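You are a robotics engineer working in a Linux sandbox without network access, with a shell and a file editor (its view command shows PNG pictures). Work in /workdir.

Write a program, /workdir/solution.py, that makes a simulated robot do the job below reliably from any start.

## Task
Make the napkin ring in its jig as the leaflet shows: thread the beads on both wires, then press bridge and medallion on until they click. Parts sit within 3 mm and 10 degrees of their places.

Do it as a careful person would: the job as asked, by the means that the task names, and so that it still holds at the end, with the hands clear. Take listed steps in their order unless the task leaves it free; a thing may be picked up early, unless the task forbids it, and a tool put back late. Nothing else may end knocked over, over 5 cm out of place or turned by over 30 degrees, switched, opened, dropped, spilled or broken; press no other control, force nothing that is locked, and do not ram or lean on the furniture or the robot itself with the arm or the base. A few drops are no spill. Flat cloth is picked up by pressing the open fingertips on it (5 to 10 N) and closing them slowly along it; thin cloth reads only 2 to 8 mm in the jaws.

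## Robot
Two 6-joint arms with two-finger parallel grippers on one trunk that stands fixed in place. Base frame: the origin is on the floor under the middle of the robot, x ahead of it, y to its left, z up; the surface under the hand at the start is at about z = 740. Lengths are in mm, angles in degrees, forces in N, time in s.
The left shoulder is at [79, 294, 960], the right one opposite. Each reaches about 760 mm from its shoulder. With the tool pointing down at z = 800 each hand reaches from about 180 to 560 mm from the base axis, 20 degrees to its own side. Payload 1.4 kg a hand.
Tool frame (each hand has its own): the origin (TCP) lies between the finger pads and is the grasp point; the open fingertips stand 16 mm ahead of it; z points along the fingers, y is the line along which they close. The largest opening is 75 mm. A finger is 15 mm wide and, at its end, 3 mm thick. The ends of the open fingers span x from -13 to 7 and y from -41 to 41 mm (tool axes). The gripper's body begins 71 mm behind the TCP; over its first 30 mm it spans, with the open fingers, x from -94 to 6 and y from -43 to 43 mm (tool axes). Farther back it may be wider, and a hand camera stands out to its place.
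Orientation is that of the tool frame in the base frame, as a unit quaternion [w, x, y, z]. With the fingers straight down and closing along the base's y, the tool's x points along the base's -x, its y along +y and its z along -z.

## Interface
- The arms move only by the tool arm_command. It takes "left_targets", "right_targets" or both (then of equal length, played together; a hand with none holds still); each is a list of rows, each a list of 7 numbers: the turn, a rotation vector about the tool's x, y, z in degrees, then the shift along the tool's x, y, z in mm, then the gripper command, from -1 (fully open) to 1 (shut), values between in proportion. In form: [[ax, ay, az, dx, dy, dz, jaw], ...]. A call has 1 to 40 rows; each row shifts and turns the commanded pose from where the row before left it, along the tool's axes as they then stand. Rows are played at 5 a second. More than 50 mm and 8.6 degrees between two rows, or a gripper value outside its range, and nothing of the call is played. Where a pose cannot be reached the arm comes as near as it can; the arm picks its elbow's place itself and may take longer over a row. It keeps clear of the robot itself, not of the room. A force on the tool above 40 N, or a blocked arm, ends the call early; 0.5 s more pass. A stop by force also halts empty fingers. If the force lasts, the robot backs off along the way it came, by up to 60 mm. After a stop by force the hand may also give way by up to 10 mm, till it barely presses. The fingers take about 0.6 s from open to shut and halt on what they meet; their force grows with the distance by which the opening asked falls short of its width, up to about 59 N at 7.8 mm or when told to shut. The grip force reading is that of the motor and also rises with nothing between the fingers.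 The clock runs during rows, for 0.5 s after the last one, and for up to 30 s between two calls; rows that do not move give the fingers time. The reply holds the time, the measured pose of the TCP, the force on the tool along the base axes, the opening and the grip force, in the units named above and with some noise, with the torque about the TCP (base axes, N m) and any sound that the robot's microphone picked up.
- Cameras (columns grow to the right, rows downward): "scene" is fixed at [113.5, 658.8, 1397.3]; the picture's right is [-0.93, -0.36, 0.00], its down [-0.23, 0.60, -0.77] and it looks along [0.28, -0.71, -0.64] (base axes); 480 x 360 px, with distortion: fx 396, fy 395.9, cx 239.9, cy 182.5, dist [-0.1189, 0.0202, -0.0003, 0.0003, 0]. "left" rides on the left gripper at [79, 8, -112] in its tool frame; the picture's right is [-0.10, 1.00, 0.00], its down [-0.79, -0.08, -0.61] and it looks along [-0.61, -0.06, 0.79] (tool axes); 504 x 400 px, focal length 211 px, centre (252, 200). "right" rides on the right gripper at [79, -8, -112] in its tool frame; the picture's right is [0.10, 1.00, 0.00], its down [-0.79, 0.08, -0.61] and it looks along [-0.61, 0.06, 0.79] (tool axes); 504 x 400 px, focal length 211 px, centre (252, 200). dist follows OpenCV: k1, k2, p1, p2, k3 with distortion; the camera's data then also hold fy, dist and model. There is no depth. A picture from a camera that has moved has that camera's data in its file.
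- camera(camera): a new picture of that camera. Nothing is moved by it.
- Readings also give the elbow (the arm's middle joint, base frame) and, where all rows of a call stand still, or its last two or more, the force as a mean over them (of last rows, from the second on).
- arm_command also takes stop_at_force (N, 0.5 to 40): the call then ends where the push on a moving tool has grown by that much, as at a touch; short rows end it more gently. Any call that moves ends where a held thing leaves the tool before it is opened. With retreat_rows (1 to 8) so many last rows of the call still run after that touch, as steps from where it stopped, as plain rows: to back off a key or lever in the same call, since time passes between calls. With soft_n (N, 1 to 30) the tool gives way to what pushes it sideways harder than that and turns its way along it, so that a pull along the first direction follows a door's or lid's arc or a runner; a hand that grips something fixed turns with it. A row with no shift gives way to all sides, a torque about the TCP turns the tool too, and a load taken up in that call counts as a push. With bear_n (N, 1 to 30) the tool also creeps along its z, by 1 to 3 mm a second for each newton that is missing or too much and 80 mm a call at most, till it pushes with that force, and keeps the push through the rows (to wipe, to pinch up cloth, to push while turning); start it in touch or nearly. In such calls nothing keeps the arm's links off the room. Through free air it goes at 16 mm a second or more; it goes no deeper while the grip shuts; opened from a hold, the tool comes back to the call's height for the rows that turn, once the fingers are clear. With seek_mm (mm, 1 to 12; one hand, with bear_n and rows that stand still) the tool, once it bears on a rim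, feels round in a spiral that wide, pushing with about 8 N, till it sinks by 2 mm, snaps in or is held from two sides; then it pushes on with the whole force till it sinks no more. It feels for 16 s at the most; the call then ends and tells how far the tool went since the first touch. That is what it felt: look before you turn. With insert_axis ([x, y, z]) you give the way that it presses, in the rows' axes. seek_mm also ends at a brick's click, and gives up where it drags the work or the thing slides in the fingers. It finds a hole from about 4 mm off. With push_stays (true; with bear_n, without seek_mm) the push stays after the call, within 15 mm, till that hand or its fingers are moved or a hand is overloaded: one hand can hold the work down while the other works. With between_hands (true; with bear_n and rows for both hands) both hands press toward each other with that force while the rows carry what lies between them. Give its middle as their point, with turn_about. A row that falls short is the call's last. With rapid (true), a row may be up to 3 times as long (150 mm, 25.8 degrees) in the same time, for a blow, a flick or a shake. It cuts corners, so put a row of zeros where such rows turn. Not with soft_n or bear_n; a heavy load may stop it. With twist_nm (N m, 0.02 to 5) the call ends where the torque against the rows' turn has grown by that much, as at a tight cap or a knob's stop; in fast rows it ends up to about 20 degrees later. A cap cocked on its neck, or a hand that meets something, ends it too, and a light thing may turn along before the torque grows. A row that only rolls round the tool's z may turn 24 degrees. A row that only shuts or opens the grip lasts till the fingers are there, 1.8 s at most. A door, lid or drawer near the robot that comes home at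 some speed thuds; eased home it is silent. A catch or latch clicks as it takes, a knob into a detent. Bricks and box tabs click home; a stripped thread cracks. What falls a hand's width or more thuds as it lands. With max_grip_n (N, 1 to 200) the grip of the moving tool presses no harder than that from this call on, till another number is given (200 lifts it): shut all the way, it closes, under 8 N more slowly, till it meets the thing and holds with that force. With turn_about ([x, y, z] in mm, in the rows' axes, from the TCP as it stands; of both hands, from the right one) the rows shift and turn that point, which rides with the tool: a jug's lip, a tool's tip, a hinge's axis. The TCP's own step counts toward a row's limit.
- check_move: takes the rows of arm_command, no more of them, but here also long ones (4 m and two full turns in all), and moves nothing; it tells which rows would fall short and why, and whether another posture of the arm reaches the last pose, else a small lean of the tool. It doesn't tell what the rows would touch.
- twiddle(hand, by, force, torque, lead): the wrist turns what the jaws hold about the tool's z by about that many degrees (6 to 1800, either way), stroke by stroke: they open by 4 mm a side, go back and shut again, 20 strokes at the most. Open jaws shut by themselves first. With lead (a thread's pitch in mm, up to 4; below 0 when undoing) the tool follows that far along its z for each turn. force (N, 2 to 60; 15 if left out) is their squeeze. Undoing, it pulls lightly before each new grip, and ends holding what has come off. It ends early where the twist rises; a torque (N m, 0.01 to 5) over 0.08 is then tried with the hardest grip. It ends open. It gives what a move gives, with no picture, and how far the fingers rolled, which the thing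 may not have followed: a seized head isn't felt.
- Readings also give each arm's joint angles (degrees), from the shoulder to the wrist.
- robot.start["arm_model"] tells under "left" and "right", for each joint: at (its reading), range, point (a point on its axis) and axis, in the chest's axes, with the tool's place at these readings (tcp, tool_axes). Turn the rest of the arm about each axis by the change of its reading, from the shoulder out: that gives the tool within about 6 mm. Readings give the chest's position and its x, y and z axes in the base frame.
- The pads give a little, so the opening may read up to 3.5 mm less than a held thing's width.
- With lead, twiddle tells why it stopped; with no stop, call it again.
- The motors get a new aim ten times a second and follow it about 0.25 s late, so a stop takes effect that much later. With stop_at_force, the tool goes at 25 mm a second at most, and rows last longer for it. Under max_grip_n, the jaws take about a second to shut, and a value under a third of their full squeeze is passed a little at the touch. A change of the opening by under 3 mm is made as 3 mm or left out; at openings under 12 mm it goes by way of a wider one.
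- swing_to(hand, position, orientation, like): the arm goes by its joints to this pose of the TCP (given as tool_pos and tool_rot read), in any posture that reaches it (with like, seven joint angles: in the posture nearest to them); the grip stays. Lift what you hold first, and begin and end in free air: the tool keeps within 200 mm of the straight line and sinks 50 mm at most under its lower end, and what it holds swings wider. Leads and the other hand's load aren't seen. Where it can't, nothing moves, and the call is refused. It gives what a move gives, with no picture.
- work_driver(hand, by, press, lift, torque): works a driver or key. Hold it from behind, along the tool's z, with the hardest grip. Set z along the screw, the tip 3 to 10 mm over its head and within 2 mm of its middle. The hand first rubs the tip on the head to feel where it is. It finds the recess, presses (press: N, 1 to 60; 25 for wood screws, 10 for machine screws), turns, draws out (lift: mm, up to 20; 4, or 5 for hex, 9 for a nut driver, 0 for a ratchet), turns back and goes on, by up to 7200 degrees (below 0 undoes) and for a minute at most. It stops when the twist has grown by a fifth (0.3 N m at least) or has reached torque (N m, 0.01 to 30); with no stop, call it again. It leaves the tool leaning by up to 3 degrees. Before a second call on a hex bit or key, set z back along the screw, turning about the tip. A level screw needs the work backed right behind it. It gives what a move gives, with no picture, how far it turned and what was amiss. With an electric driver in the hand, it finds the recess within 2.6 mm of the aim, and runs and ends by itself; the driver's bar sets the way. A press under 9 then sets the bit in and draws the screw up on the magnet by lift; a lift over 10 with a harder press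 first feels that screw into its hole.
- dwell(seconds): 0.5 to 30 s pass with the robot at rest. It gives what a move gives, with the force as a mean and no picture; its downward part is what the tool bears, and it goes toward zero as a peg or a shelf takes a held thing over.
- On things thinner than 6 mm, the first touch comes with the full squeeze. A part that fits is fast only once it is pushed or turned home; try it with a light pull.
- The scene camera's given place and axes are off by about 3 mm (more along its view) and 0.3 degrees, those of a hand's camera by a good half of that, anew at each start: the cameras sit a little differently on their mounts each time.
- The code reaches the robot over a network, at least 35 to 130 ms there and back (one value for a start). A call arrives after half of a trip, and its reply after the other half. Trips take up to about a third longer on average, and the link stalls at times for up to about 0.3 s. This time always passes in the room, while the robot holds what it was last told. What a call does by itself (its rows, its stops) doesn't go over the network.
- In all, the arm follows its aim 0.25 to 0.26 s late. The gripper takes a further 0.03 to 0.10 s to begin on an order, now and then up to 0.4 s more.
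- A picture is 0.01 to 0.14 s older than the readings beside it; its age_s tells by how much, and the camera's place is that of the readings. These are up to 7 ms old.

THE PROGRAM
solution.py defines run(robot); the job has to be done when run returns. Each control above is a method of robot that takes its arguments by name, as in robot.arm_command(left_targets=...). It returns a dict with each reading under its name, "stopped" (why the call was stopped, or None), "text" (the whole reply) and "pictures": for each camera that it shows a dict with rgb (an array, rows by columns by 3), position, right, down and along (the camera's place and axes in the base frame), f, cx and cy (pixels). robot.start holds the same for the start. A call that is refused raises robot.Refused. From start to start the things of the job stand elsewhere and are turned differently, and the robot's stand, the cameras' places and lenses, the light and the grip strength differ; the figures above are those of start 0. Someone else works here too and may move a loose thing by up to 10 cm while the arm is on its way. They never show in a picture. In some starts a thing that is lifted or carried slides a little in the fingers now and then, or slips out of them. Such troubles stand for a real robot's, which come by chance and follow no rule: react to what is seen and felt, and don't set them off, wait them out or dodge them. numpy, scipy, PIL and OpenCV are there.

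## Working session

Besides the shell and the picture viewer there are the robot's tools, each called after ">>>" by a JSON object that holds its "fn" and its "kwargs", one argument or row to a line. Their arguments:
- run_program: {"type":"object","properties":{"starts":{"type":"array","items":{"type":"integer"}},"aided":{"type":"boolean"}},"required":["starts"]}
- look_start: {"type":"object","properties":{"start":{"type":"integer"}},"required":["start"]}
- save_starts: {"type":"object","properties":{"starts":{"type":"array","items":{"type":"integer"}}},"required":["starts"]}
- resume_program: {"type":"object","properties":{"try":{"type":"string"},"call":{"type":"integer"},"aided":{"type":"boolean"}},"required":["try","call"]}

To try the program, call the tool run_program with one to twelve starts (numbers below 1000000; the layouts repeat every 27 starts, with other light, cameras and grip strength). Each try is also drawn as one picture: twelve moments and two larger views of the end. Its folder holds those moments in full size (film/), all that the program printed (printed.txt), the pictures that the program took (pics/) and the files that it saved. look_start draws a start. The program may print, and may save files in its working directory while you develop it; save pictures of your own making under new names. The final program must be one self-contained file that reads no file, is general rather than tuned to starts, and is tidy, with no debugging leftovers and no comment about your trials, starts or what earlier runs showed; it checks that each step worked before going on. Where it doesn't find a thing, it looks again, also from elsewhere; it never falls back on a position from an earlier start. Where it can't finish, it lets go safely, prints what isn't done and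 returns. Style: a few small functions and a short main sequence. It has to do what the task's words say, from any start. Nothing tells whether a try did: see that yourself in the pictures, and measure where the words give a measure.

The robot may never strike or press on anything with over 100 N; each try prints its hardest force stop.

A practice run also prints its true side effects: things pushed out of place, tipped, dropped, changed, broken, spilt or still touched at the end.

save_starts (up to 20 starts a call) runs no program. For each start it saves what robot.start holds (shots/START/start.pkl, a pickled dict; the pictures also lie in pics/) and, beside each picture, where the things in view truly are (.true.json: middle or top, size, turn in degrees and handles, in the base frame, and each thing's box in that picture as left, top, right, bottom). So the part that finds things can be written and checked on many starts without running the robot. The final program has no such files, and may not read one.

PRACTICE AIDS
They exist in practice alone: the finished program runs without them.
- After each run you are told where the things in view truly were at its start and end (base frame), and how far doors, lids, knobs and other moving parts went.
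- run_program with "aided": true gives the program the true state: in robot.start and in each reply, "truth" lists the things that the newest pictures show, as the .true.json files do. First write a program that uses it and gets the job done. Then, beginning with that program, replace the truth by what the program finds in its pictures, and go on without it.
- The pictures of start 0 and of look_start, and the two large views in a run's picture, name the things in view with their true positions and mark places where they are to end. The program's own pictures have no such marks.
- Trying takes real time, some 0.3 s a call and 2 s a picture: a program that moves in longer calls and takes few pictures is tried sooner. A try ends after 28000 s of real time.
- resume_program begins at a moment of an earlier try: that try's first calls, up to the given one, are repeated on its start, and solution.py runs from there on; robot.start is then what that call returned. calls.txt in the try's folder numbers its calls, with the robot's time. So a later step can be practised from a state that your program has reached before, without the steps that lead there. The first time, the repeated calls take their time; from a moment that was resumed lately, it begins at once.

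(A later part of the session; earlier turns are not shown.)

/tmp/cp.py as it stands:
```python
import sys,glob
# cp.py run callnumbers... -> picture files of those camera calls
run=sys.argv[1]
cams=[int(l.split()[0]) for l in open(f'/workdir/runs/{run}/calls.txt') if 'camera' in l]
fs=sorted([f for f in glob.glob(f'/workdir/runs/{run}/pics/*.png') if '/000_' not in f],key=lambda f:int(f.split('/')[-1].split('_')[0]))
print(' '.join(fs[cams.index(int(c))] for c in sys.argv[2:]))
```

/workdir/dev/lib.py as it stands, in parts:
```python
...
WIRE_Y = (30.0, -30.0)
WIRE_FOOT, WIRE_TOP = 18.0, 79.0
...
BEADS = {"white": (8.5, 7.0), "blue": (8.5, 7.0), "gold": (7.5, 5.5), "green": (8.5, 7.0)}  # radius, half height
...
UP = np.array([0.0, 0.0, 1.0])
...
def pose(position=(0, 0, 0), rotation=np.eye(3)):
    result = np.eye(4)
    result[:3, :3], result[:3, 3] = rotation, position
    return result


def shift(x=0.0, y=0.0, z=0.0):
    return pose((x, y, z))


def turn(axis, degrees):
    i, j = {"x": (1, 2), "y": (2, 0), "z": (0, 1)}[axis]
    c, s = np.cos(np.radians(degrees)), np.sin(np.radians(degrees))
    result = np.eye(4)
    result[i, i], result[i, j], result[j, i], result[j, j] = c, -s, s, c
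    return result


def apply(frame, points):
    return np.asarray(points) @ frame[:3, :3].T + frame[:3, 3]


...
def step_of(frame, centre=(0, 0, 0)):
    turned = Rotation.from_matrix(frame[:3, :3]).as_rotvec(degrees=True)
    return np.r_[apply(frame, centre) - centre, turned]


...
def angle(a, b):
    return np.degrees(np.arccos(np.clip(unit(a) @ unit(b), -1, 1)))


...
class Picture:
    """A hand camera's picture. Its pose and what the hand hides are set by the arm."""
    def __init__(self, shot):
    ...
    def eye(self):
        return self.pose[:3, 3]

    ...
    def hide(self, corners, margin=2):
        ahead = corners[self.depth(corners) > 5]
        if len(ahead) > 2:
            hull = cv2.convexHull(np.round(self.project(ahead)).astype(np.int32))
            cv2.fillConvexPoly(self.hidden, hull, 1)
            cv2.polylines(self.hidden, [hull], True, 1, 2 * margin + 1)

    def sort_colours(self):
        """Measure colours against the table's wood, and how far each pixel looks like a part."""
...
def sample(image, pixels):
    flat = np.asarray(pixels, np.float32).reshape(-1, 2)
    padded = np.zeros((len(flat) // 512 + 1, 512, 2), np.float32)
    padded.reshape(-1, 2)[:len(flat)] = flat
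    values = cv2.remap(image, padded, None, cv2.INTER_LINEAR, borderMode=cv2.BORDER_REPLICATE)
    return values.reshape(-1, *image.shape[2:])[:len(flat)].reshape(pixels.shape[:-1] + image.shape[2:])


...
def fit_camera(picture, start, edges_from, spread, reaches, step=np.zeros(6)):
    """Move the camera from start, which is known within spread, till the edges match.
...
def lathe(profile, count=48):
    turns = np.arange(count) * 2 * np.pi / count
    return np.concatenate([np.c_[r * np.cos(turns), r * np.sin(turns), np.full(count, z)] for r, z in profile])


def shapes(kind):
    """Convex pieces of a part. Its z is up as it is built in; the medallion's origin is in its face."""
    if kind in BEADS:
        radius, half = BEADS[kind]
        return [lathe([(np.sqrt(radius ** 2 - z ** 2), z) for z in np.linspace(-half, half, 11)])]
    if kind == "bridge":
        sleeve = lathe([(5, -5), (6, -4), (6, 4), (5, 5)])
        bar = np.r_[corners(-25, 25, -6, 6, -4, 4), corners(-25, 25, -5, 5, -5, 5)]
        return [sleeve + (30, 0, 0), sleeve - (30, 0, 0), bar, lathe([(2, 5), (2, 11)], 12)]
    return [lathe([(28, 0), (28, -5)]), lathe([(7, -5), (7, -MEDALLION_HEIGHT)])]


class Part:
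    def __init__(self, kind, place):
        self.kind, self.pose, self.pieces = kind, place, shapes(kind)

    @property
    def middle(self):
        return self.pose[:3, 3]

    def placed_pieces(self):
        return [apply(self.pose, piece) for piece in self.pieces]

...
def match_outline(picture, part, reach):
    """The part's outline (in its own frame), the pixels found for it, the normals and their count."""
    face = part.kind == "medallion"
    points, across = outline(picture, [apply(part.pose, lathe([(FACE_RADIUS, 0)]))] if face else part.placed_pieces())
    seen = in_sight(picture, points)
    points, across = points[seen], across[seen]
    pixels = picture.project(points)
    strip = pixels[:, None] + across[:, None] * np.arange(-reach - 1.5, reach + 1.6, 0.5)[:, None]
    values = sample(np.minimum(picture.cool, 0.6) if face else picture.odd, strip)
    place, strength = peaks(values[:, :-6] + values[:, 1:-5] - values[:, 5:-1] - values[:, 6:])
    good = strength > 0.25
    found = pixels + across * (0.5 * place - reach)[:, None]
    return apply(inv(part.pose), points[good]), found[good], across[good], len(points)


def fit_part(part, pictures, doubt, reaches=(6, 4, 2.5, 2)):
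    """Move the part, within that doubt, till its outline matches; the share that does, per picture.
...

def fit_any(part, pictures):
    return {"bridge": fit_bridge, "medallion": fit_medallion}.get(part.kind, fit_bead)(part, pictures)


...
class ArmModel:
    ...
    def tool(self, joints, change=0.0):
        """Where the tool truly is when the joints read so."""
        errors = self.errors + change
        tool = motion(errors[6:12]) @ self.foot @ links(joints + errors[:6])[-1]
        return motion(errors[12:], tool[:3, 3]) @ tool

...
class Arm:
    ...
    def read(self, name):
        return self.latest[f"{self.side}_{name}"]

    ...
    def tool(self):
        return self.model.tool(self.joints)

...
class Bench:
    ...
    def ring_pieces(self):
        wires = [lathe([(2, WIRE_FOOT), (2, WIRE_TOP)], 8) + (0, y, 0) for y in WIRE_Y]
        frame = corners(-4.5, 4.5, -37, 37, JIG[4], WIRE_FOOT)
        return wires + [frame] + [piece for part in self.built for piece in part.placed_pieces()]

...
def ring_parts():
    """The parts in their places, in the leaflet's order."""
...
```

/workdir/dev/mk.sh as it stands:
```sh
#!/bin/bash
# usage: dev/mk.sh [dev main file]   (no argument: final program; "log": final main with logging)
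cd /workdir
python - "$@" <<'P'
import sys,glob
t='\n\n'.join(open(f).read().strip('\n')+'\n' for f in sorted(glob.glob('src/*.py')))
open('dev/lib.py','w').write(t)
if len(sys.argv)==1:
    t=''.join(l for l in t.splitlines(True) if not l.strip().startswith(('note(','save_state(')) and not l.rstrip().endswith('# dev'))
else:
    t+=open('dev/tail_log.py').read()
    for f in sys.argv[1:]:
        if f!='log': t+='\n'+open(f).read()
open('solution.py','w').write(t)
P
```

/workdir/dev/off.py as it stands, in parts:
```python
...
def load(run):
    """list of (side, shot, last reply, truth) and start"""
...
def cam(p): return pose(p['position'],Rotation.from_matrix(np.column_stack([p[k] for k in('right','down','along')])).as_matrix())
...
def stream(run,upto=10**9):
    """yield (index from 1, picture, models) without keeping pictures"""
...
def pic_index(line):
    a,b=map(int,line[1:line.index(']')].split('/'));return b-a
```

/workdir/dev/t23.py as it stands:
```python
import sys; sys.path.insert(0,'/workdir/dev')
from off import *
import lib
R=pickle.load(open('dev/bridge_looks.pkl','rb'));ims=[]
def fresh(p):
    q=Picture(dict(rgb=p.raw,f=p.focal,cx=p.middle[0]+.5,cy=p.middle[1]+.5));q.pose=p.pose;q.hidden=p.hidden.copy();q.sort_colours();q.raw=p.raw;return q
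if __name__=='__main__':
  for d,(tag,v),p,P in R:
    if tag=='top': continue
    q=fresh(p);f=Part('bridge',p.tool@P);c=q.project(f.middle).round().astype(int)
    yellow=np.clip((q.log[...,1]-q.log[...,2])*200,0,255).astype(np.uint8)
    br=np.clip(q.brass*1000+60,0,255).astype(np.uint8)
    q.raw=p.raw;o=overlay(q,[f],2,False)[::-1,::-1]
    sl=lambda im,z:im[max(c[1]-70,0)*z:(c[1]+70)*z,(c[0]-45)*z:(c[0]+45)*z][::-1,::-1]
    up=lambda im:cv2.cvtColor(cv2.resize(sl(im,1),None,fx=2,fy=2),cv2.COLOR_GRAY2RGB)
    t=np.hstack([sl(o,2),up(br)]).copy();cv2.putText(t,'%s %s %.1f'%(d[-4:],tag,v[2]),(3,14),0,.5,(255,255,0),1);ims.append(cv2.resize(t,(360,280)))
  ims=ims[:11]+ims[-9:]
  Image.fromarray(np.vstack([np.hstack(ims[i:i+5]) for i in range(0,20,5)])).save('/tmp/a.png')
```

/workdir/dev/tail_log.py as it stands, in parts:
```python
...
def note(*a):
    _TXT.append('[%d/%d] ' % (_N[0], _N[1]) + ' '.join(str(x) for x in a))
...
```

```bash
cd /workdir && cat > dev/t25.py <<'P'
import sys; sys.path.insert(0,'/workdir/dev')
from t23 import *
for d,(tag,v),p,P in R:
    q=fresh(p)
    if '1084' in d: P=inv(p.tool)@pose(v,(turn('y',4)@turn('z',90))[:3,:3])
    f=Part('bridge',p.tool@P);s=f.pose.copy()
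    q.odd=np.clip(4*q.brass,0,0.6).astype(np.float32)
    sh=fit_part(f,[q],[1.5,1.5,2.5,2,2,1.5],(5,3,2))[0]
    ends=apply(f.pose,[(30,0,0),(-30,0,0)]);ends=ends[np.argsort(norm(ends-q.eye,axis=1))]
    for piece in f.placed_pieces(): q.hide(piece,1)
    g=Part('gold',shift(0,np.sign(ends[0,1])*30,65.5));s2=fit_part(g,[q],[3,1,2,.01,.01,.01],(6,4,2.5,2))[0]
    t=[t for t in p.truth if t['kind']=='bridge']
    print(d[-9:],tag.ljust(3),'est %.1f'%s[2,3],'near %.1f'%ends[0,2],'gold',g.middle.round(1),'%.2f'%s2,'REL %.1f %.1f'%(ends[0,2]-g.middle[2]+65.5,s[2,3]-g.middle[2]+65.5),'true',[round((x['p']-3*f.pose[:3,2])[2]) for x in t],'elev %.0f'%(90-angle(q.eye-g.middle,UP)),'dxy',(ends[0]-g.middle)[:2].round(1))
P
python dev/t25.py
```

```text
_start119 top est 93.6 near 94.0 gold [  1.3 -29.7  64.4] 0.97 REL 95.1 94.7 true [94] elev 20 dxy [-1.2 -2.8]
_start177 top est 93.7 near 93.2 gold [ 0.7 29.8 64.1] 0.97 REL 94.6 95.1 true [95] elev 27 dxy [ 2.2 -1.1]
_start177 M   est 82.9 near 82.3 gold [ 1.7 30.  63.4] 0.97 REL 84.4 85.0 true [84] elev 22 dxy [-0.1 -1.8]
_start177 OK  est 80.6 near 79.7 gold [ 1.8 29.9 63.7] 0.97 REL 81.5 82.4 true [82] elev 20 dxy [-0.7  0.3]
_start205 top est 93.8 near 93.6 gold [  0.7 -29.5  64.5] 0.97 REL 94.6 94.8 true [95] elev 21 dxy [ 1.3 -4.3]
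_start205 OK  est 78.0 near 77.4 gold [  0.9 -29.4  64.5] 0.59 REL 78.4 79.0 true [79] elev 14 dxy [0.4 0.5]
_start233 top est 93.9 near 93.8 gold [ -3.2 -29.   64.8] 0.44 REL 94.5 94.6 true [95] elev 17 dxy [2.2 2.3]
_start261 top est 93.4 near 94.6 gold [ 1.2 29.9 64.4] 0.87 REL 95.7 94.5 true [94] elev 21 dxy [-1.8  1.1]
_start289 top est 95.1 near 95.6 gold [ -0.4 -29.6  64.4] 0.91 REL 96.6 96.1 true [96] elev 23 dxy [0.3 0.7]
_start289 OK  est 79.7 near 79.9 gold [ -0.8 -29.6  64. ] 0.91 REL 81.4 81.3 true [81] elev 16 dxy [0.4 0.4]
_start317 top est 94.1 near 94.1 gold [  1.7 -29.9  64.1] 0.93 REL 95.5 95.5 true [95] elev 21 dxy [-1.1 -1.6]
_start345 top est 93.1 near 91.8 gold [ 1.  29.4 64.5] 0.73 REL 92.8 94.1 true [94] elev 12 dxy [0.9 0.5]
3_start40 top est 96.4 near 94.6 gold [  0.2 -29.7  64.6] 0.67 REL 95.6 97.3 true [95] elev 56 dxy [-0.3  1.4]
3_start40 OK  est 78.7 near 76.0 gold [  0.3 -29.6  64.8] 0.95 REL 76.6 79.3 true [78] elev 51 dxy [-0.1  0.8]
3_start62 top est 94.6 near 94.5 gold [ 1.2 29.4 64.1] 0.84 REL 95.9 96.0 true [95] elev 14 dxy [ 2.4 -1.6]
3_start91 top est 94.5 near 93.9 gold [  0.6 -29.4  64.3] 0.82 REL 95.2 95.7 true [95] elev 14 dxy [1.5 1.5]
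_start552 top est 93.4 near 92.7 gold [  2.8 -29.8  63.8] 0.91 REL 94.4 95.1 true [95] elev 14 dxy [-1.6 -1.7]
_start589 top est 90.8 near 89.9 gold [  2.2 -30.1  64.4] 0.48 REL 91.0 91.9 true [92] elev 12 dxy [-2.8 -0.5]
_start618 top est 93.8 near 93.3 gold [  2.1 -30.3  63.3] 1.00 REL 95.4 96.0 true [94] elev 27 dxy [-1.3 -0.3]
_start618 OK  est 80.2 near 79.4 gold [  3.  -30.1  63.6] 0.72 REL 81.3 82.1 true [82] elev 21 dxy [-0.   0.2]
_start646 top est 94.2 near 93.7 gold [  0.6 -29.8  64.1] 0.84 REL 95.1 95.6 true [95] elev 22 dxy [ 0.5 -0.4]
_start648 top est 95.0 near 94.8 gold [  0.3 -29.4  64.3] 0.90 REL 96.0 96.3 true [96] elev 21 dxy [ 2.8 -2.5]
_start677 top est 96.1 near 95.9 gold [  0.3 -29.7  64.2] 0.93 REL 97.2 97.3 true [97] elev 21 dxy [ 1.7 -4.9]
_start705 top est 92.5 near 92.2 gold [  0.9 -29.6  64.4] 0.90 REL 93.3 93.6 true [93] elev 21 dxy [-0.1 -0.9]
_start733 top est 91.3 near 90.4 gold [ 0.1 29.5 64.5] 0.93 REL 91.4 92.3 true [93] elev 25 dxy [0.2 1.8]
_start733 OK  est 80.6 near 79.2 gold [ 1.2 29.4 64.1] 0.94 REL 80.6 82.0 true [82] elev 20 dxy [ 1.2 -0.4]
start1080 top est 94.4 near 95.5 gold [  2.6 -30.2  63.9] 0.69 REL 97.2 96.0 true [] elev 20 dxy [-1.2  0.5]
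start1081 top est 92.9 near 92.7 gold [ 1.4 29.8 64.5] 0.86 REL 93.7 93.9 true [] elev 23 dxy [-0.   2.3]
start1081 OK  est 80.1 near 79.5 gold [ 1.9 30.  64.2] 0.83 REL 80.8 81.4 true [] elev 17 dxy [-0.1 -0.4]
start1083 top est 93.6 near 93.2 gold [ -0.5 -29.2  64.9] 0.87 REL 93.7 94.2 true [] elev 21 dxy [4.  1.1]
start1084 top est 93.3 near 92.1 gold [ 0.4 29.8 64. ] 0.93 REL 93.7 94.8 true [] elev 26 dxy [-1.2 -0.4]
start1084 M   est 81.0 near 79.7 gold [ 2.  30.  64.1] 0.90 REL 81.0 82.4 true [] elev 21 dxy [-0.3 -0.4]
start1084 M   est 81.1 near 79.7 gold [ 2.  29.9 64.2] 0.93 REL 81.1 82.4 true [] elev 20 dxy [-0.9  0.8]
start1084 M   est 82.5 near 81.8 gold [ 1.7 30.1 63.2] 0.90 REL 84.0 84.8 true [] elev 22 dxy [ 1.4 -2.7]
start1084 M   est 83.3 near 82.3 gold [ 1.2 30.  63.7] 0.93 REL 84.2 85.1 true [] elev 21 dxy [-3.6  1.1]
start1084 M   est 81.8 near 81.4 gold [ 1.4 30.1 63.8] 0.81 REL 83.1 83.4 true [] elev 22 dxy [ 3.7 -5. ]
start1084 M   est 81.3 near 80.2 gold [ 2.5 30.  64.2] 0.93 REL 81.5 82.5 true [] elev 21 dxy [-0.6  0.2]
start1084 M   est 83.1 near 82.5 gold [ 1.4 30.1 63.6] 0.90 REL 84.4 85.0 true [] elev 21 dxy [-1.  -1.9]
start1084 M   est 82.7 near 82.3 gold [ 1.2 29.9 63.8] 0.97 REL 84.0 84.4 true [] elev 21 dxy [2.2 1.2]
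start1084 M   est 83.0 near 82.3 gold [ 1.4 30.  64.4] 0.83 REL 83.4 84.1 true [] elev 22 dxy [ 0.3 -4.4]
start1084 M   est 84.0 near 83.1 gold [ 1.6 30.  63.7] 0.86 REL 85.0 85.9 true [] elev 21 dxy [-4.4  1.6]
start1084 M   est 81.9 near 81.3 gold [ 1.3 29.5 63.9] 0.78 REL 82.9 83.5 true [] elev 22 dxy [ 5.  -4.1]
start1084 M   est 81.2 near 79.8 gold [ 3.3 30.4 63.8] 0.83 REL 81.6 82.9 true [] elev 20 dxy [-2.5  0.7]
start1084 M   est 83.3 near 82.9 gold [ 1.5 30.3 63.8] 0.80 REL 84.6 85.0 true [] elev 21 dxy [-3.  -2.3]
start1084 M   est 81.6 near 81.7 gold [ 2.  30.3 63.8] 0.84 REL 83.5 83.4 true [] elev 22 dxy [ 3.9 -1.3]
start1084 M   est 82.1 near 81.5 gold [ 1.5 29.8 63.7] 0.87 REL 83.3 83.9 true [] elev 22 dxy [ 1.6 -5.4]
start1084 M   est 82.5 near 81.8 gold [ 1.  29.9 63.5] 0.90 REL 83.8 84.5 true [] elev 21 dxy [1.3 3.3]
start1084 M   est 83.2 near 82.9 gold [ 2.5 30.2 63.7] 0.83 REL 84.7 85.0 true [] elev 21 dxy [-1.8 -4.7]
start1084 top est 92.3 near 91.4 gold [ 1.4 30.  64.3] 0.93 REL 92.5 93.5 true [] elev 25 dxy [-3.   0.4]
start1085 top est 94.4 near 93.6 gold [ -0.1 -29.2  64.5] 0.84 REL 94.6 95.4 true [] elev 13 dxy [-1.5 -2. ]
start1085 M   est 82.3 near 82.2 gold [ -0.5 -29.   63.4] 0.90 REL 84.3 84.4 true [] elev 8 dxy [ 1.5 -1.5]
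start1085 M   est 82.5 near 82.6 gold [ -1.  -29.1  63.3] 0.93 REL 84.8 84.7 true [] elev 9 dxy [-2.1 -2.8]
start1086 top est 92.9 near 92.1 gold [ 0.9 29.7 64.4] 0.86 REL 93.3 94.1 true [] elev 26 dxy [-1.2 -1.7]
start1086 OK  est 80.0 near 79.3 gold [ 2.9 30.1 63.6] 0.86 REL 81.2 81.8 true [] elev 21 dxy [ 0.6 -0.6]
start1087 top est 94.7 near 94.6 gold [ -3.7 -28.8  64.6] 0.62 REL 95.5 95.7 true [] elev 18 dxy [ 4.6 -1.6]
start1087 M   est 80.8 near 80.6 gold [ -0.9 -30.   65.8] 0.12 REL 80.3 80.5 true [] elev 11 dxy [2.2 0.2]
start1087 M   est 81.0 near 80.9 gold [  0.7 -29.6  61.9] 0.83 REL 84.5 84.6 true [] elev 13 dxy [-2.2 -4. ]
start1088 top est 94.4 near 94.0 gold [ 1.3 29.5 64.1] 0.94 REL 95.5 95.8 true [] elev 14 dxy [ 1.  -3.5]
start1089 top est 94.9 near 94.6 gold [ 1.  29.8 64.2] 0.94 REL 95.9 96.2 true [] elev 22 dxy [0.9 2.3]
start1090 top est 92.8 near 91.9 gold [ -0.7 -29.4  64.7] 0.56 REL 92.7 93.5 true [] elev 13 dxy [ 3.1 -1.3]
start1091 top est 95.6 near 95.9 gold [  1.7 -30.2  63.8] 0.87 REL 97.6 97.3 true [] elev 21 dxy [-1.7 -0.8]
```

```bash
cd /workdir
cat > dev/t26.py <<'P'
# collect pictures with a held bead over the ring
import sys,re,json; sys.path.insert(0,'/workdir/dev')
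from off import *
from multiprocessing import Pool
def slim(p):
    for a in ('rgb','log','light','red','cool','brass','odd','like'): delattr(p,a)
    return p
def job(d):
    L=open(d+'/notes.txt').read().split('\n');cur=None;want={};n=0
    for i,l in enumerate(L):
        m=re.search(r'inspected (\w+)',l)
        if m: cur=m.group(1)
        if 'BUILT' in l: n+=1
        if cur in BEADS and ' look ' in l:
            v=[float(x) for x in re.findall(r'\[([^\]]*)\]',l)[1].split()]
            want[pic_index(l)]=('M' if 'MISS' in L[i+1] else 'OK' if 'opened' in L[i+1] else 'top',v,n,cur)
    return [(d,want[k],slim(p)) for k,p in stream(d,max(want)) if k in want]
ds=[d for pat in('025',) for d in sorted(glob.glob('/workdir/runs/%s*'%pat))]+['/workdir/runs/024_start618','/workdir/runs/024_start705']
with Pool(2) as P: R=sum(P.map(job,ds,1),[])
# run 026: leaning frame
d,w,p0=[r for r in R if '1082' in r[0]][-1]
c0=cam(json.load(open(p0.file[:-4]+'.json')));inhand=apply(inv(p0.pose),w[1])
for f in sorted(glob.glob('/workdir/runs/026_start1082/pics/*right.png'))[-8:-1]:
    j=json.load(open(f[:-4]+'.json'));raw=np.array(Image.open(f).convert('RGB'))
    p=Picture(dict(rgb=raw,f=p0.focal,cx=p0.middle[0]+.5,cy=p0.middle[1]+.5));p.hidden=p0.hidden.copy()
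    sh,_,_=fit_camera(p,p0.pose@inv(c0)@cam(j),jig_edges,np.diag(np.square([2,2,2,.8,.8,.8])),(7,5,3,2));p.sort_colours();p.raw=raw;p.file=f
    R.append(('026',('lean',apply(p.pose,inhand),3,'blue'),slim(p)))
pickle.dump(R,open('/workdir/dev/bead_looks.pkl','wb'));print(len(R))
P
ls runs/026_start1082/pics; head -c 600 runs/026_start1082/pics/*right.json | head -30; time OMP_NUM_THREADS=1 python dev/t26.py
```

```text
211_right.json
211_right.png
213_right.json
213_right.png
215_right.json
215_right.png
217_right.json
217_right.png
219_right.json
219_right.png
221_right.json
221_right.png
223_right.json
223_right.png
225_right.json
225_right.png
==> runs/026_start1082/pics/211_right.json <==
{"position": [420.4, -158.6, 869.7], "right": [-0.6026, 0.7938, -0.0824], "down": [0.1559, 0.2183, 0.9633], "along": [0.7827, 0.5676, -0.2553], "f": 210.9, "cx": 252.0, "cy": 200.0, "age_s": 0.024}
==> runs/026_start1082/pics/213_right.json <==
{"position": [420.3, -157.1, 868.9], "right": [-0.6012, 0.7941, -0.0892], "down": [0.1533, 0.2241, 0.9625], "along": [0.7842, 0.565, -0.2565], "f": 210.9, "cx": 252.0, "cy": 200.0, "age_s": 0.026}
==> runs/026_start1082/pics/215_right.json <==
{"position": [421.3, -156.9, 866.7], "right": [-0.6009, 0.7942, -0.0897], "down": [0.15, 0.2223, 0.9633], "along": [0.7852, 0.5654, -0.2528], "f": 210.9, "cx": 252.0, "cy": 200.0, "age_s": 0.042}
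==> runs/026_start1082/pics/217_right.json <==
{"position": [420.6, -157.8, 866.2], "right": [-0.6015, 0.7946, -0.0828], "down": [0.1587, 0.2204, 0.9624], "along": [0.7829, 0.5658, -0.2587], "f": 210.9, "cx": 252.0, "cy": 200.0, "age_s": 0.024}
==> runs/026_start1082/pics/219_right.json <==
{"position": [420.9, -157.3, 842.5], "right": [-0.6016, 0.7945, -0.0831], "down": [0.1495, 0.2143, 0.9653], "along": [0.7847, 0.5682, -0.2476], "f": 210.9, "cx": 252.0, "cy": 200.0, "age_s": 0.041}
==> runs/026_start1082/pics/221_right.json <==
{"position": [421.0, -156.8, 831.7], "right": [-0.6021, 0.7941, -0.0828], "down": [0.1463, 0.2118, 0.9663], "along": [0.7848, 0.5697, -0.2437], "f": 210.9, "cx": 252.0, "cy": 200.0, "age_s": 0.033}
==> runs/026_start1082/pics/223_right.json <==
{"position": [420.8, -157.4, 829.2], "right": [-0.6018, 0.7943, -0.0832], "down": [0.1414, 0.2084, 0.9678], "along": [0.786, 0.5707, -0.2377], "f": 210.9, "cx": 252.0, "cy": 200.0, "age_s": 0.025}
==> runs/026_start1082/pics/225_right.json <==
{"position": [418.0, -158.2, 829.2], "right": [-0.6037, 0.7932, -0.0803], "down": [0.1526, 0.2138, 0.9649], "along": [0.7825, 0.5702, -0.2502], "f": 210.9, "cx": 252.0, "cy": 200.0, "age_s": 0.04}123
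real	0m20.861s
user	0m38.052s
sys	0m0.554s
```

```bash
cd /workdir && python - <<'P'
def sub(f,a,b):
    t=open(f).read(); assert t.count(a)==1,(f,a); open(f,'w').write(t.replace(a,b))
sub('src/35_parts.py','''    def __init__(self, kind, place):
        self.kind, self.pose, self.pieces = kind, place, shapes(kind)
''','''    def __init__(self, kind, place, pieces=None):
        self.kind, self.pose, self.pieces = kind, place, pieces or shapes(kind)
''')
sub('src/35_parts.py','''    values = sample(np.minimum(picture.cool, 0.6) if face else picture.odd, strip)
''','''    tones = {"medallion": np.minimum(picture.cool, 0.6), "frame": np.clip(4 * picture.brass, 0, 0.6)}
    values = sample(tones.get(part.kind, picture.odd), strip)
''')
sub('src/35_parts.py','''def fit_any(part, pictures):''','''def fit_frame(built, picture):
    """How the frame, which can rock in the jig's slot, stands off its place; seen by wires and gold beads."""
    bare = max([WIRE_FOOT] + [part.middle[2] + 7 for part in built if part.kind in ("white", "blue")])
    pieces = wires(bare) + [part.placed_pieces()[0] for part in built if part.kind == "gold"]
    frames = [Part("frame", turn("y", lean), pieces) for lean in (0, -3.5, 3.5)]
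    shares = [fit_part(frame, [picture], [1, 0.7, 2, 0.5, 3, 0.7], (6, 4, 2.5, 2))[0] for frame in frames]
    note('   frame', np.round(shares, 2), step_of(frames[np.argmax(shares)].pose, (0, 0, 70)))
    return frames[np.argmax(shares)].pose if max(shares) > 0.3 else np.eye(4)


def fit_any(part, pictures):''')
sub('src/35_parts.py','''def shapes(kind):''','''def wires(foot=WIRE_FOOT):
    return [lathe([(2, foot), (2, WIRE_TOP)], 8) + (0, y, 0) for y in WIRE_Y]


def shapes(kind):''')
sub('src/70_bench.py','''        wires = [lathe([(2, WIRE_FOOT), (2, WIRE_TOP)], 8) + (0, y, 0) for y in WIRE_Y]
''','')
sub('src/70_bench.py','return wires + [frame]','return wires() + [frame]')
P
dev/mk.sh log
cat > dev/t27.py <<'P'
import sys; sys.path.insert(0,'/workdir/dev')
from t23 import *
import lib
N=[]
lib.note=lambda *a:N.append(a)
RP=ring_parts()
if sys.argv[1]=='bead':
  for d,(tag,v,n,kind),p in pickle.load(open('dev/bead_looks.pkl','rb')):
    q=fresh(p);q.hide(Part(kind,shift(*v)).placed_pieces()[0],3)
    F=fit_frame(RP[:n],q);r=apply(inv(F),v)-(0,RP[n].middle[1],0)
    print(d[-4:],n,tag.ljust(4),'est',(np.array(v)-(0,RP[n].middle[1],0)).round(1),'rel',r.round(1),N[-1][1],N[-1][2].round(1))
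else:
  for d,(tag,v),p,P in R:
    q=fresh(p)
    if '1084' in d: P=inv(p.tool)@pose(v,(turn('y',4)@turn('z',90))[:3,:3])
    f=Part('bridge',p.tool@P)
    for piece in f.placed_pieces(): q.hide(piece,3)
    F=fit_frame(RP[:8],q);r=apply(inv(F),f.middle);t=[t for t in p.truth if t['kind']=='bridge']
    print(d[-4:],tag.ljust(4),'est',f.middle.round(1),'rel',r.round(1),N[-1][1],N[-1][2].round(1),[round((x['p']-3*f.pose[:3,2])[2]) for x in t])
P
python dev/t27.py bead > /tmp/b.txt; grep -v " top " /tmp/b.txt; python - <<'P'
import re,numpy as np
R=[]
for l in open('/tmp/b.txt'):
    if ' top ' in l:
        a=[np.array(x.split(),float) for x in re.findall(r'\[([^\]]*)\]',l)];R.append((np.linalg.norm(a[3][:3]),a[2].max(),l.strip()))
print(len(R),np.percentile([r[0] for r in R],[50,90,100]),np.percentile([r[1] for r in R],[0,10,50]))
for r in sorted(R)[-6:]: print(r[2])
for r in sorted(R,key=lambda r:r[1])[:4]: print(r[2])
P
python dev/t27.py bridge | grep -v " top "
```

```text
1082 3 M    est [ 0.6  1.3 84.6] rel [-0.2  1.7 85.5] [0.89 0.89 0.89] [ 0.6 -0.4 -0.9  0.1  0.3  0.3]
1082 3 M    est [-0.6 -0.1 83.6] rel [-0.9  0.1 84.1] [0.94 0.94 0.93] [ 0.2 -0.2 -0.5  0.1  0.   0. ]
t618 0 OK   est [ 1.   0.6 79.8] rel [-0.9  0.3 81.6] [0.87 0.85 0.88] [ 1.4  0.3 -1.8 -0.   1.8 -0.2]
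t618 3 OK   est [ 1.6 -0.2 80.7] rel [ 0.4  0.1 82.2] [0.74 0.71 0.73] [ 1.  -0.2 -1.5  0.   1.1 -0.2]
t705 0 M    est [ 1.7 -1.4 84.8] rel [ 2.2 -1.6 86. ] [0.59 0.59 0.59] [-0.4  0.2 -1.2 -0.1 -0.1  0.2]
026 3 lean est [ 0.9  1.7 85.4] rel [ 1.1  1.9 85.9] [0.89 0.89 0.89] [-0.2 -0.1 -0.5  0.  -0.2  0.2]
026 3 lean est [ 1.8  1.1 84.5] rel [ 2.   1.3 85.3] [0.91 0.91 0.91] [-0.3 -0.2 -0.7  0.1 -0.1  0.3]
026 3 lean est [ 3.   1.5 82.8] rel [ 4.9  1.6 83.5] [0.94 0.92 0.91] [-1.5 -0.1 -0.9 -0.  -1.5  0.1]
026 3 lean est [ 1.3  1.9 81.6] rel [ 5.3  1.6 78.9] [0.89 0.91 0.92] [-3.6  0.3  2.3 -0.2 -3.1  0.1]
026 3 lean est [ 2.4  2.9 59.6] rel [ 6.6  3.  58. ] [0.85 0.81 0.1 ] [-5.2 -0.1  0.9 -0.2 -4.5  0.2]
026 3 lean est [ 2.9  3.4 49.5] rel [ 6.3  3.7 50.3] [0.79 0.84 0.  ] [-4.9 -0.2 -1.4 -0.  -4.6  0. ]
026 3 lean est [ 2.2  3.6 48. ] rel [ 6.   3.8 46.5] [0.81 0.82 0.42] [-5.9 -0.2  0.8 -0.  -5.4 -0. ]
111 [1.14455231 1.81107703 3.00832179] [0.45 0.64 0.81]
1087 4 top  est [-1.8 -1.9 97.4] rel [-1.6 -2.2 99.6] [0.64 0.64 0.65] [-0.2  0.2 -2.2 -0.   0.1 -0. ]
1088 7 top  est [ 3.5  1.4 96. ] rel [ 3.2  1.6 98.2] [0.9  0.9  0.87] [ 0.6 -0.  -2.2  0.2  0.3 -0.9]
1080 7 top  est [-0.9 -0.9 98.1] rel [ -1.5   0.4 100.1] [0.9  0.94 0.87] [ 0.7 -1.1 -1.9  0.4  0.2 -0.4]
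1083 3 top  est [-1.3 -2.2 98.2] rel [ -2.   -1.8 100.7] [0.64 0.64 0.61] [ 0.3 -0.4 -2.4  0.1  0.2  0.4]
1090 3 top  est [-0.4 -0.3 97.9] rel [ -0.6   0.3 100.4] [0.62 0.63 0.62] [ 0.  -0.5 -2.5  0.1 -0.1  0.5]
t618 0 top  est [ 0.8  0.4 97.8] rel [  0.4   0.3 100.8] [0.8  0.82 0.81] [ 0.2  0.1 -3.  -0.1 -0.1 -0.3]
1083 2 top  est [-2.2  0.  96.4] rel [-2.4 -0.3 97.9] [0.45 0.45 0.44] [ 0.1  0.2 -1.5 -0.1  0.2 -0. ]
1080 4 top  est [-0.2  1.4 97.9] rel [ 0.   1.8 98.4] [0.47 0.38 0.41] [ 0.  -0.3 -0.6  0.2 -0.1  0.3]
1083 7 top  est [-1.1  0.1 95. ] rel [-2.1  1.5 96. ] [0.53 0.47 0.48] [ 0.8 -1.3 -0.8  0.4  0.6 -0.2]
1083 0 top  est [-0.9  0.3 98.3] rel [-0.6 -0.1 98.6] [0.54 0.49 0.55] [-0.3  0.4 -0.1 -0.2 -0.   0. ]
t177 M    est [ 0.6 -1.2 82.9] rel [-1.7 -1.2 84.9] [0.97 0.96 0.97] [ 1.9  0.  -2.1 -0.1  1.5 -0. ] [84]
t177 OK   est [ 0.1  0.8 80.6] rel [-2.1  1.  82.4] [1. 1. 1.] [ 1.9 -0.2 -1.9  0.   1.5 -0. ] [82]
t205 OK   est [ 0.7  0.5 78. ] rel [ 1.5  0.5 78. ] [0.56 0.57 0.54] [-0.7 -0.  -0.   0.  -0.8  0.1] [79]
t289 OK   est [ 0.3  0.4 79.7] rel [ 1.  -0.3 81.5] [1.   0.21 0.17] [-0.6  0.6 -1.7 -0.3 -0.4 -0.2] [81]
rt40 OK   est [ 0.3  1.1 78.7] rel [-0.   0.7 79.3] [0.95 0.95 0.95] [ 0.3  0.3 -0.6 -0.1  0.3  0. ] [78]
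t618 OK   est [ 1.7 -0.4 80.2] rel [-4.  -0.8 82.7] [0.73 0.68 0.92] [ 4.8  0.4 -2.7 -0.1  3.9  0. ] [82]
t733 OK   est [ 1.4 -0.8 80.6] rel [-1.3  0.2 82.5] [0.96 0.93 1.  ] [ 2.3 -0.9 -1.9  0.3  2.   0. ] [82]
1081 OK   est [ 1.1 -0.4 80.1] rel [-1.2 -0.4 81.3] [0.81 0.81 0.81] [ 2.   0.  -1.2 -0.   1.5 -0. ] []
1084 M    est [ 0.7 -0.2 81. ] rel [-2.5  0.1 82.6] [1.   0.96 1.  ] [ 2.7 -0.3 -1.7  0.1  2.2 -0. ] []
1084 M    est [ 0.1  1.3 81.1] rel [-1.8  1.3 82.3] [0.96 1.   1.  ] [ 1.7 -0.  -1.2 -0.   1.1 -0.1] []
1084 M    est [ 1.7 -2.5 82.5] rel [-0.4 -2.6 84.8] [0.9 0.9 0.9] [ 1.8  0.1 -2.2 -0.   1.3 -0.1] []
1084 M    est [-2.9  1.  83.3] rel [-3.9  0.8 84.9] [0.96 0.96 0.96] [ 0.8  0.1 -1.7 -0.1  0.6 -0. ] []
1084 M    est [ 3.6 -4.6 81.8] rel [ 3.2 -5.  83.3] [0.94 0.97 0.91] [ 0.4  0.4 -1.5 -0.1  0.  -0.1] []
1084 M    est [ 1.   1.  81.3] rel [-2.9  1.2 82.7] [0.96 0.93 0.96] [ 3.3 -0.2 -1.5  0.1  2.6 -0. ] []
1084 M    est [-0.7 -1.1 83.1] rel [-1.6 -1.5 84.9] [0.9  0.86 0.9 ] [ 0.8  0.4 -1.8 -0.2  0.5  0. ] []
1084 M    est [ 2.5  2.1 82.7] rel [ 2.7  1.7 83.9] [0.97 1.   0.94] [-0.1  0.4 -1.2 -0.2 -0.4 -0.1] []
1084 M    est [ 0.4 -3.9 83. ] rel [-1.5 -3.8 84.5] [0.94 0.9  0.87] [ 1.6 -0.1 -1.5  0.   1.3  0. ] []
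1084 M    est [-3.8  2.1 84. ] rel [-5.8  2.1 85.7] [0.93 0.85 0.93] [ 1.7  0.  -1.8 -0.1  1.3 -0. ] []
1084 M    est [ 5.1 -3.6 81.9] rel [ 2.8 -2.8 84.2] [0.84 0.75 0.88] [ 1.9 -0.8 -2.2  0.3  1.6  0. ] []
1084 M    est [-0.   2.1 81.2] rel [-6.1  2.3 83.3] [0.92 0.18 0.96] [ 5.1 -0.2 -2.5  0.   4.2  0. ] []
1084 M    est [-2.5 -0.8 83.3] rel [-4.4 -1.  85.5] [0.9  0.87 0.9 ] [ 1.6  0.2 -2.3 -0.1  1.1 -0.1] []
1084 M    est [ 4.7 -0.  81.6] rel [ 0.5  0.2 84.2] [0.83 0.79 0.86] [ 3.4 -0.2 -2.6  0.   2.9  0. ] []
1084 M    est [ 1.7 -4.9 82.1] rel [ 1.2 -5.  83.5] [0.94 0.97 0.94] [ 0.5  0.1 -1.4 -0.   0.1 -0.1] []
1084 M    est [ 1.6  3.2 82.5] rel [-0.8  3.7 84.9] [0.87 0.87 0.93] [ 1.9 -0.4 -2.4  0.1  1.7  0. ] []
1084 M    est [-0.3 -4.  83.2] rel [-2.3 -4.4 84.6] [0.87 0.87 0.87] [ 1.8  0.4 -1.4 -0.1  1.  -0.1] []
1085 M    est [ 0.  -0.2 82.3] rel [ 1.  -1.1 84.4] [0.82 0.82 0.11] [-0.8  0.9 -2.1 -0.2 -0.6 -0.1] []
1085 M    est [-4.1 -1.7 82.5] rel [-1.9 -2.3 84.7] [0.92 0.92 0.09] [-1.9  0.5 -2.1 -0.1 -1.4  0.2] []
1086 OK   est [ 2.1 -0.4 80. ] rel [-3.9  0.2 82.4] [0.96 0.96 1.  ] [ 5.1 -0.5 -2.7  0.1  4.3  0. ] []
1087 M    est [ 0.7  0.2 80.8] rel [ 6.1 -0.5 82.8] [0.07 0.61 0.11] [-4.5  0.6 -2.3 -0.1 -3.6 -0.1] []
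1087 M    est [-2.2 -3.9 81. ] rel [-2.8 -4.1 84.6] [0.8  0.8  0.07] [ 0.5  0.2 -3.5 -0.   0.4 -0. ] []
```

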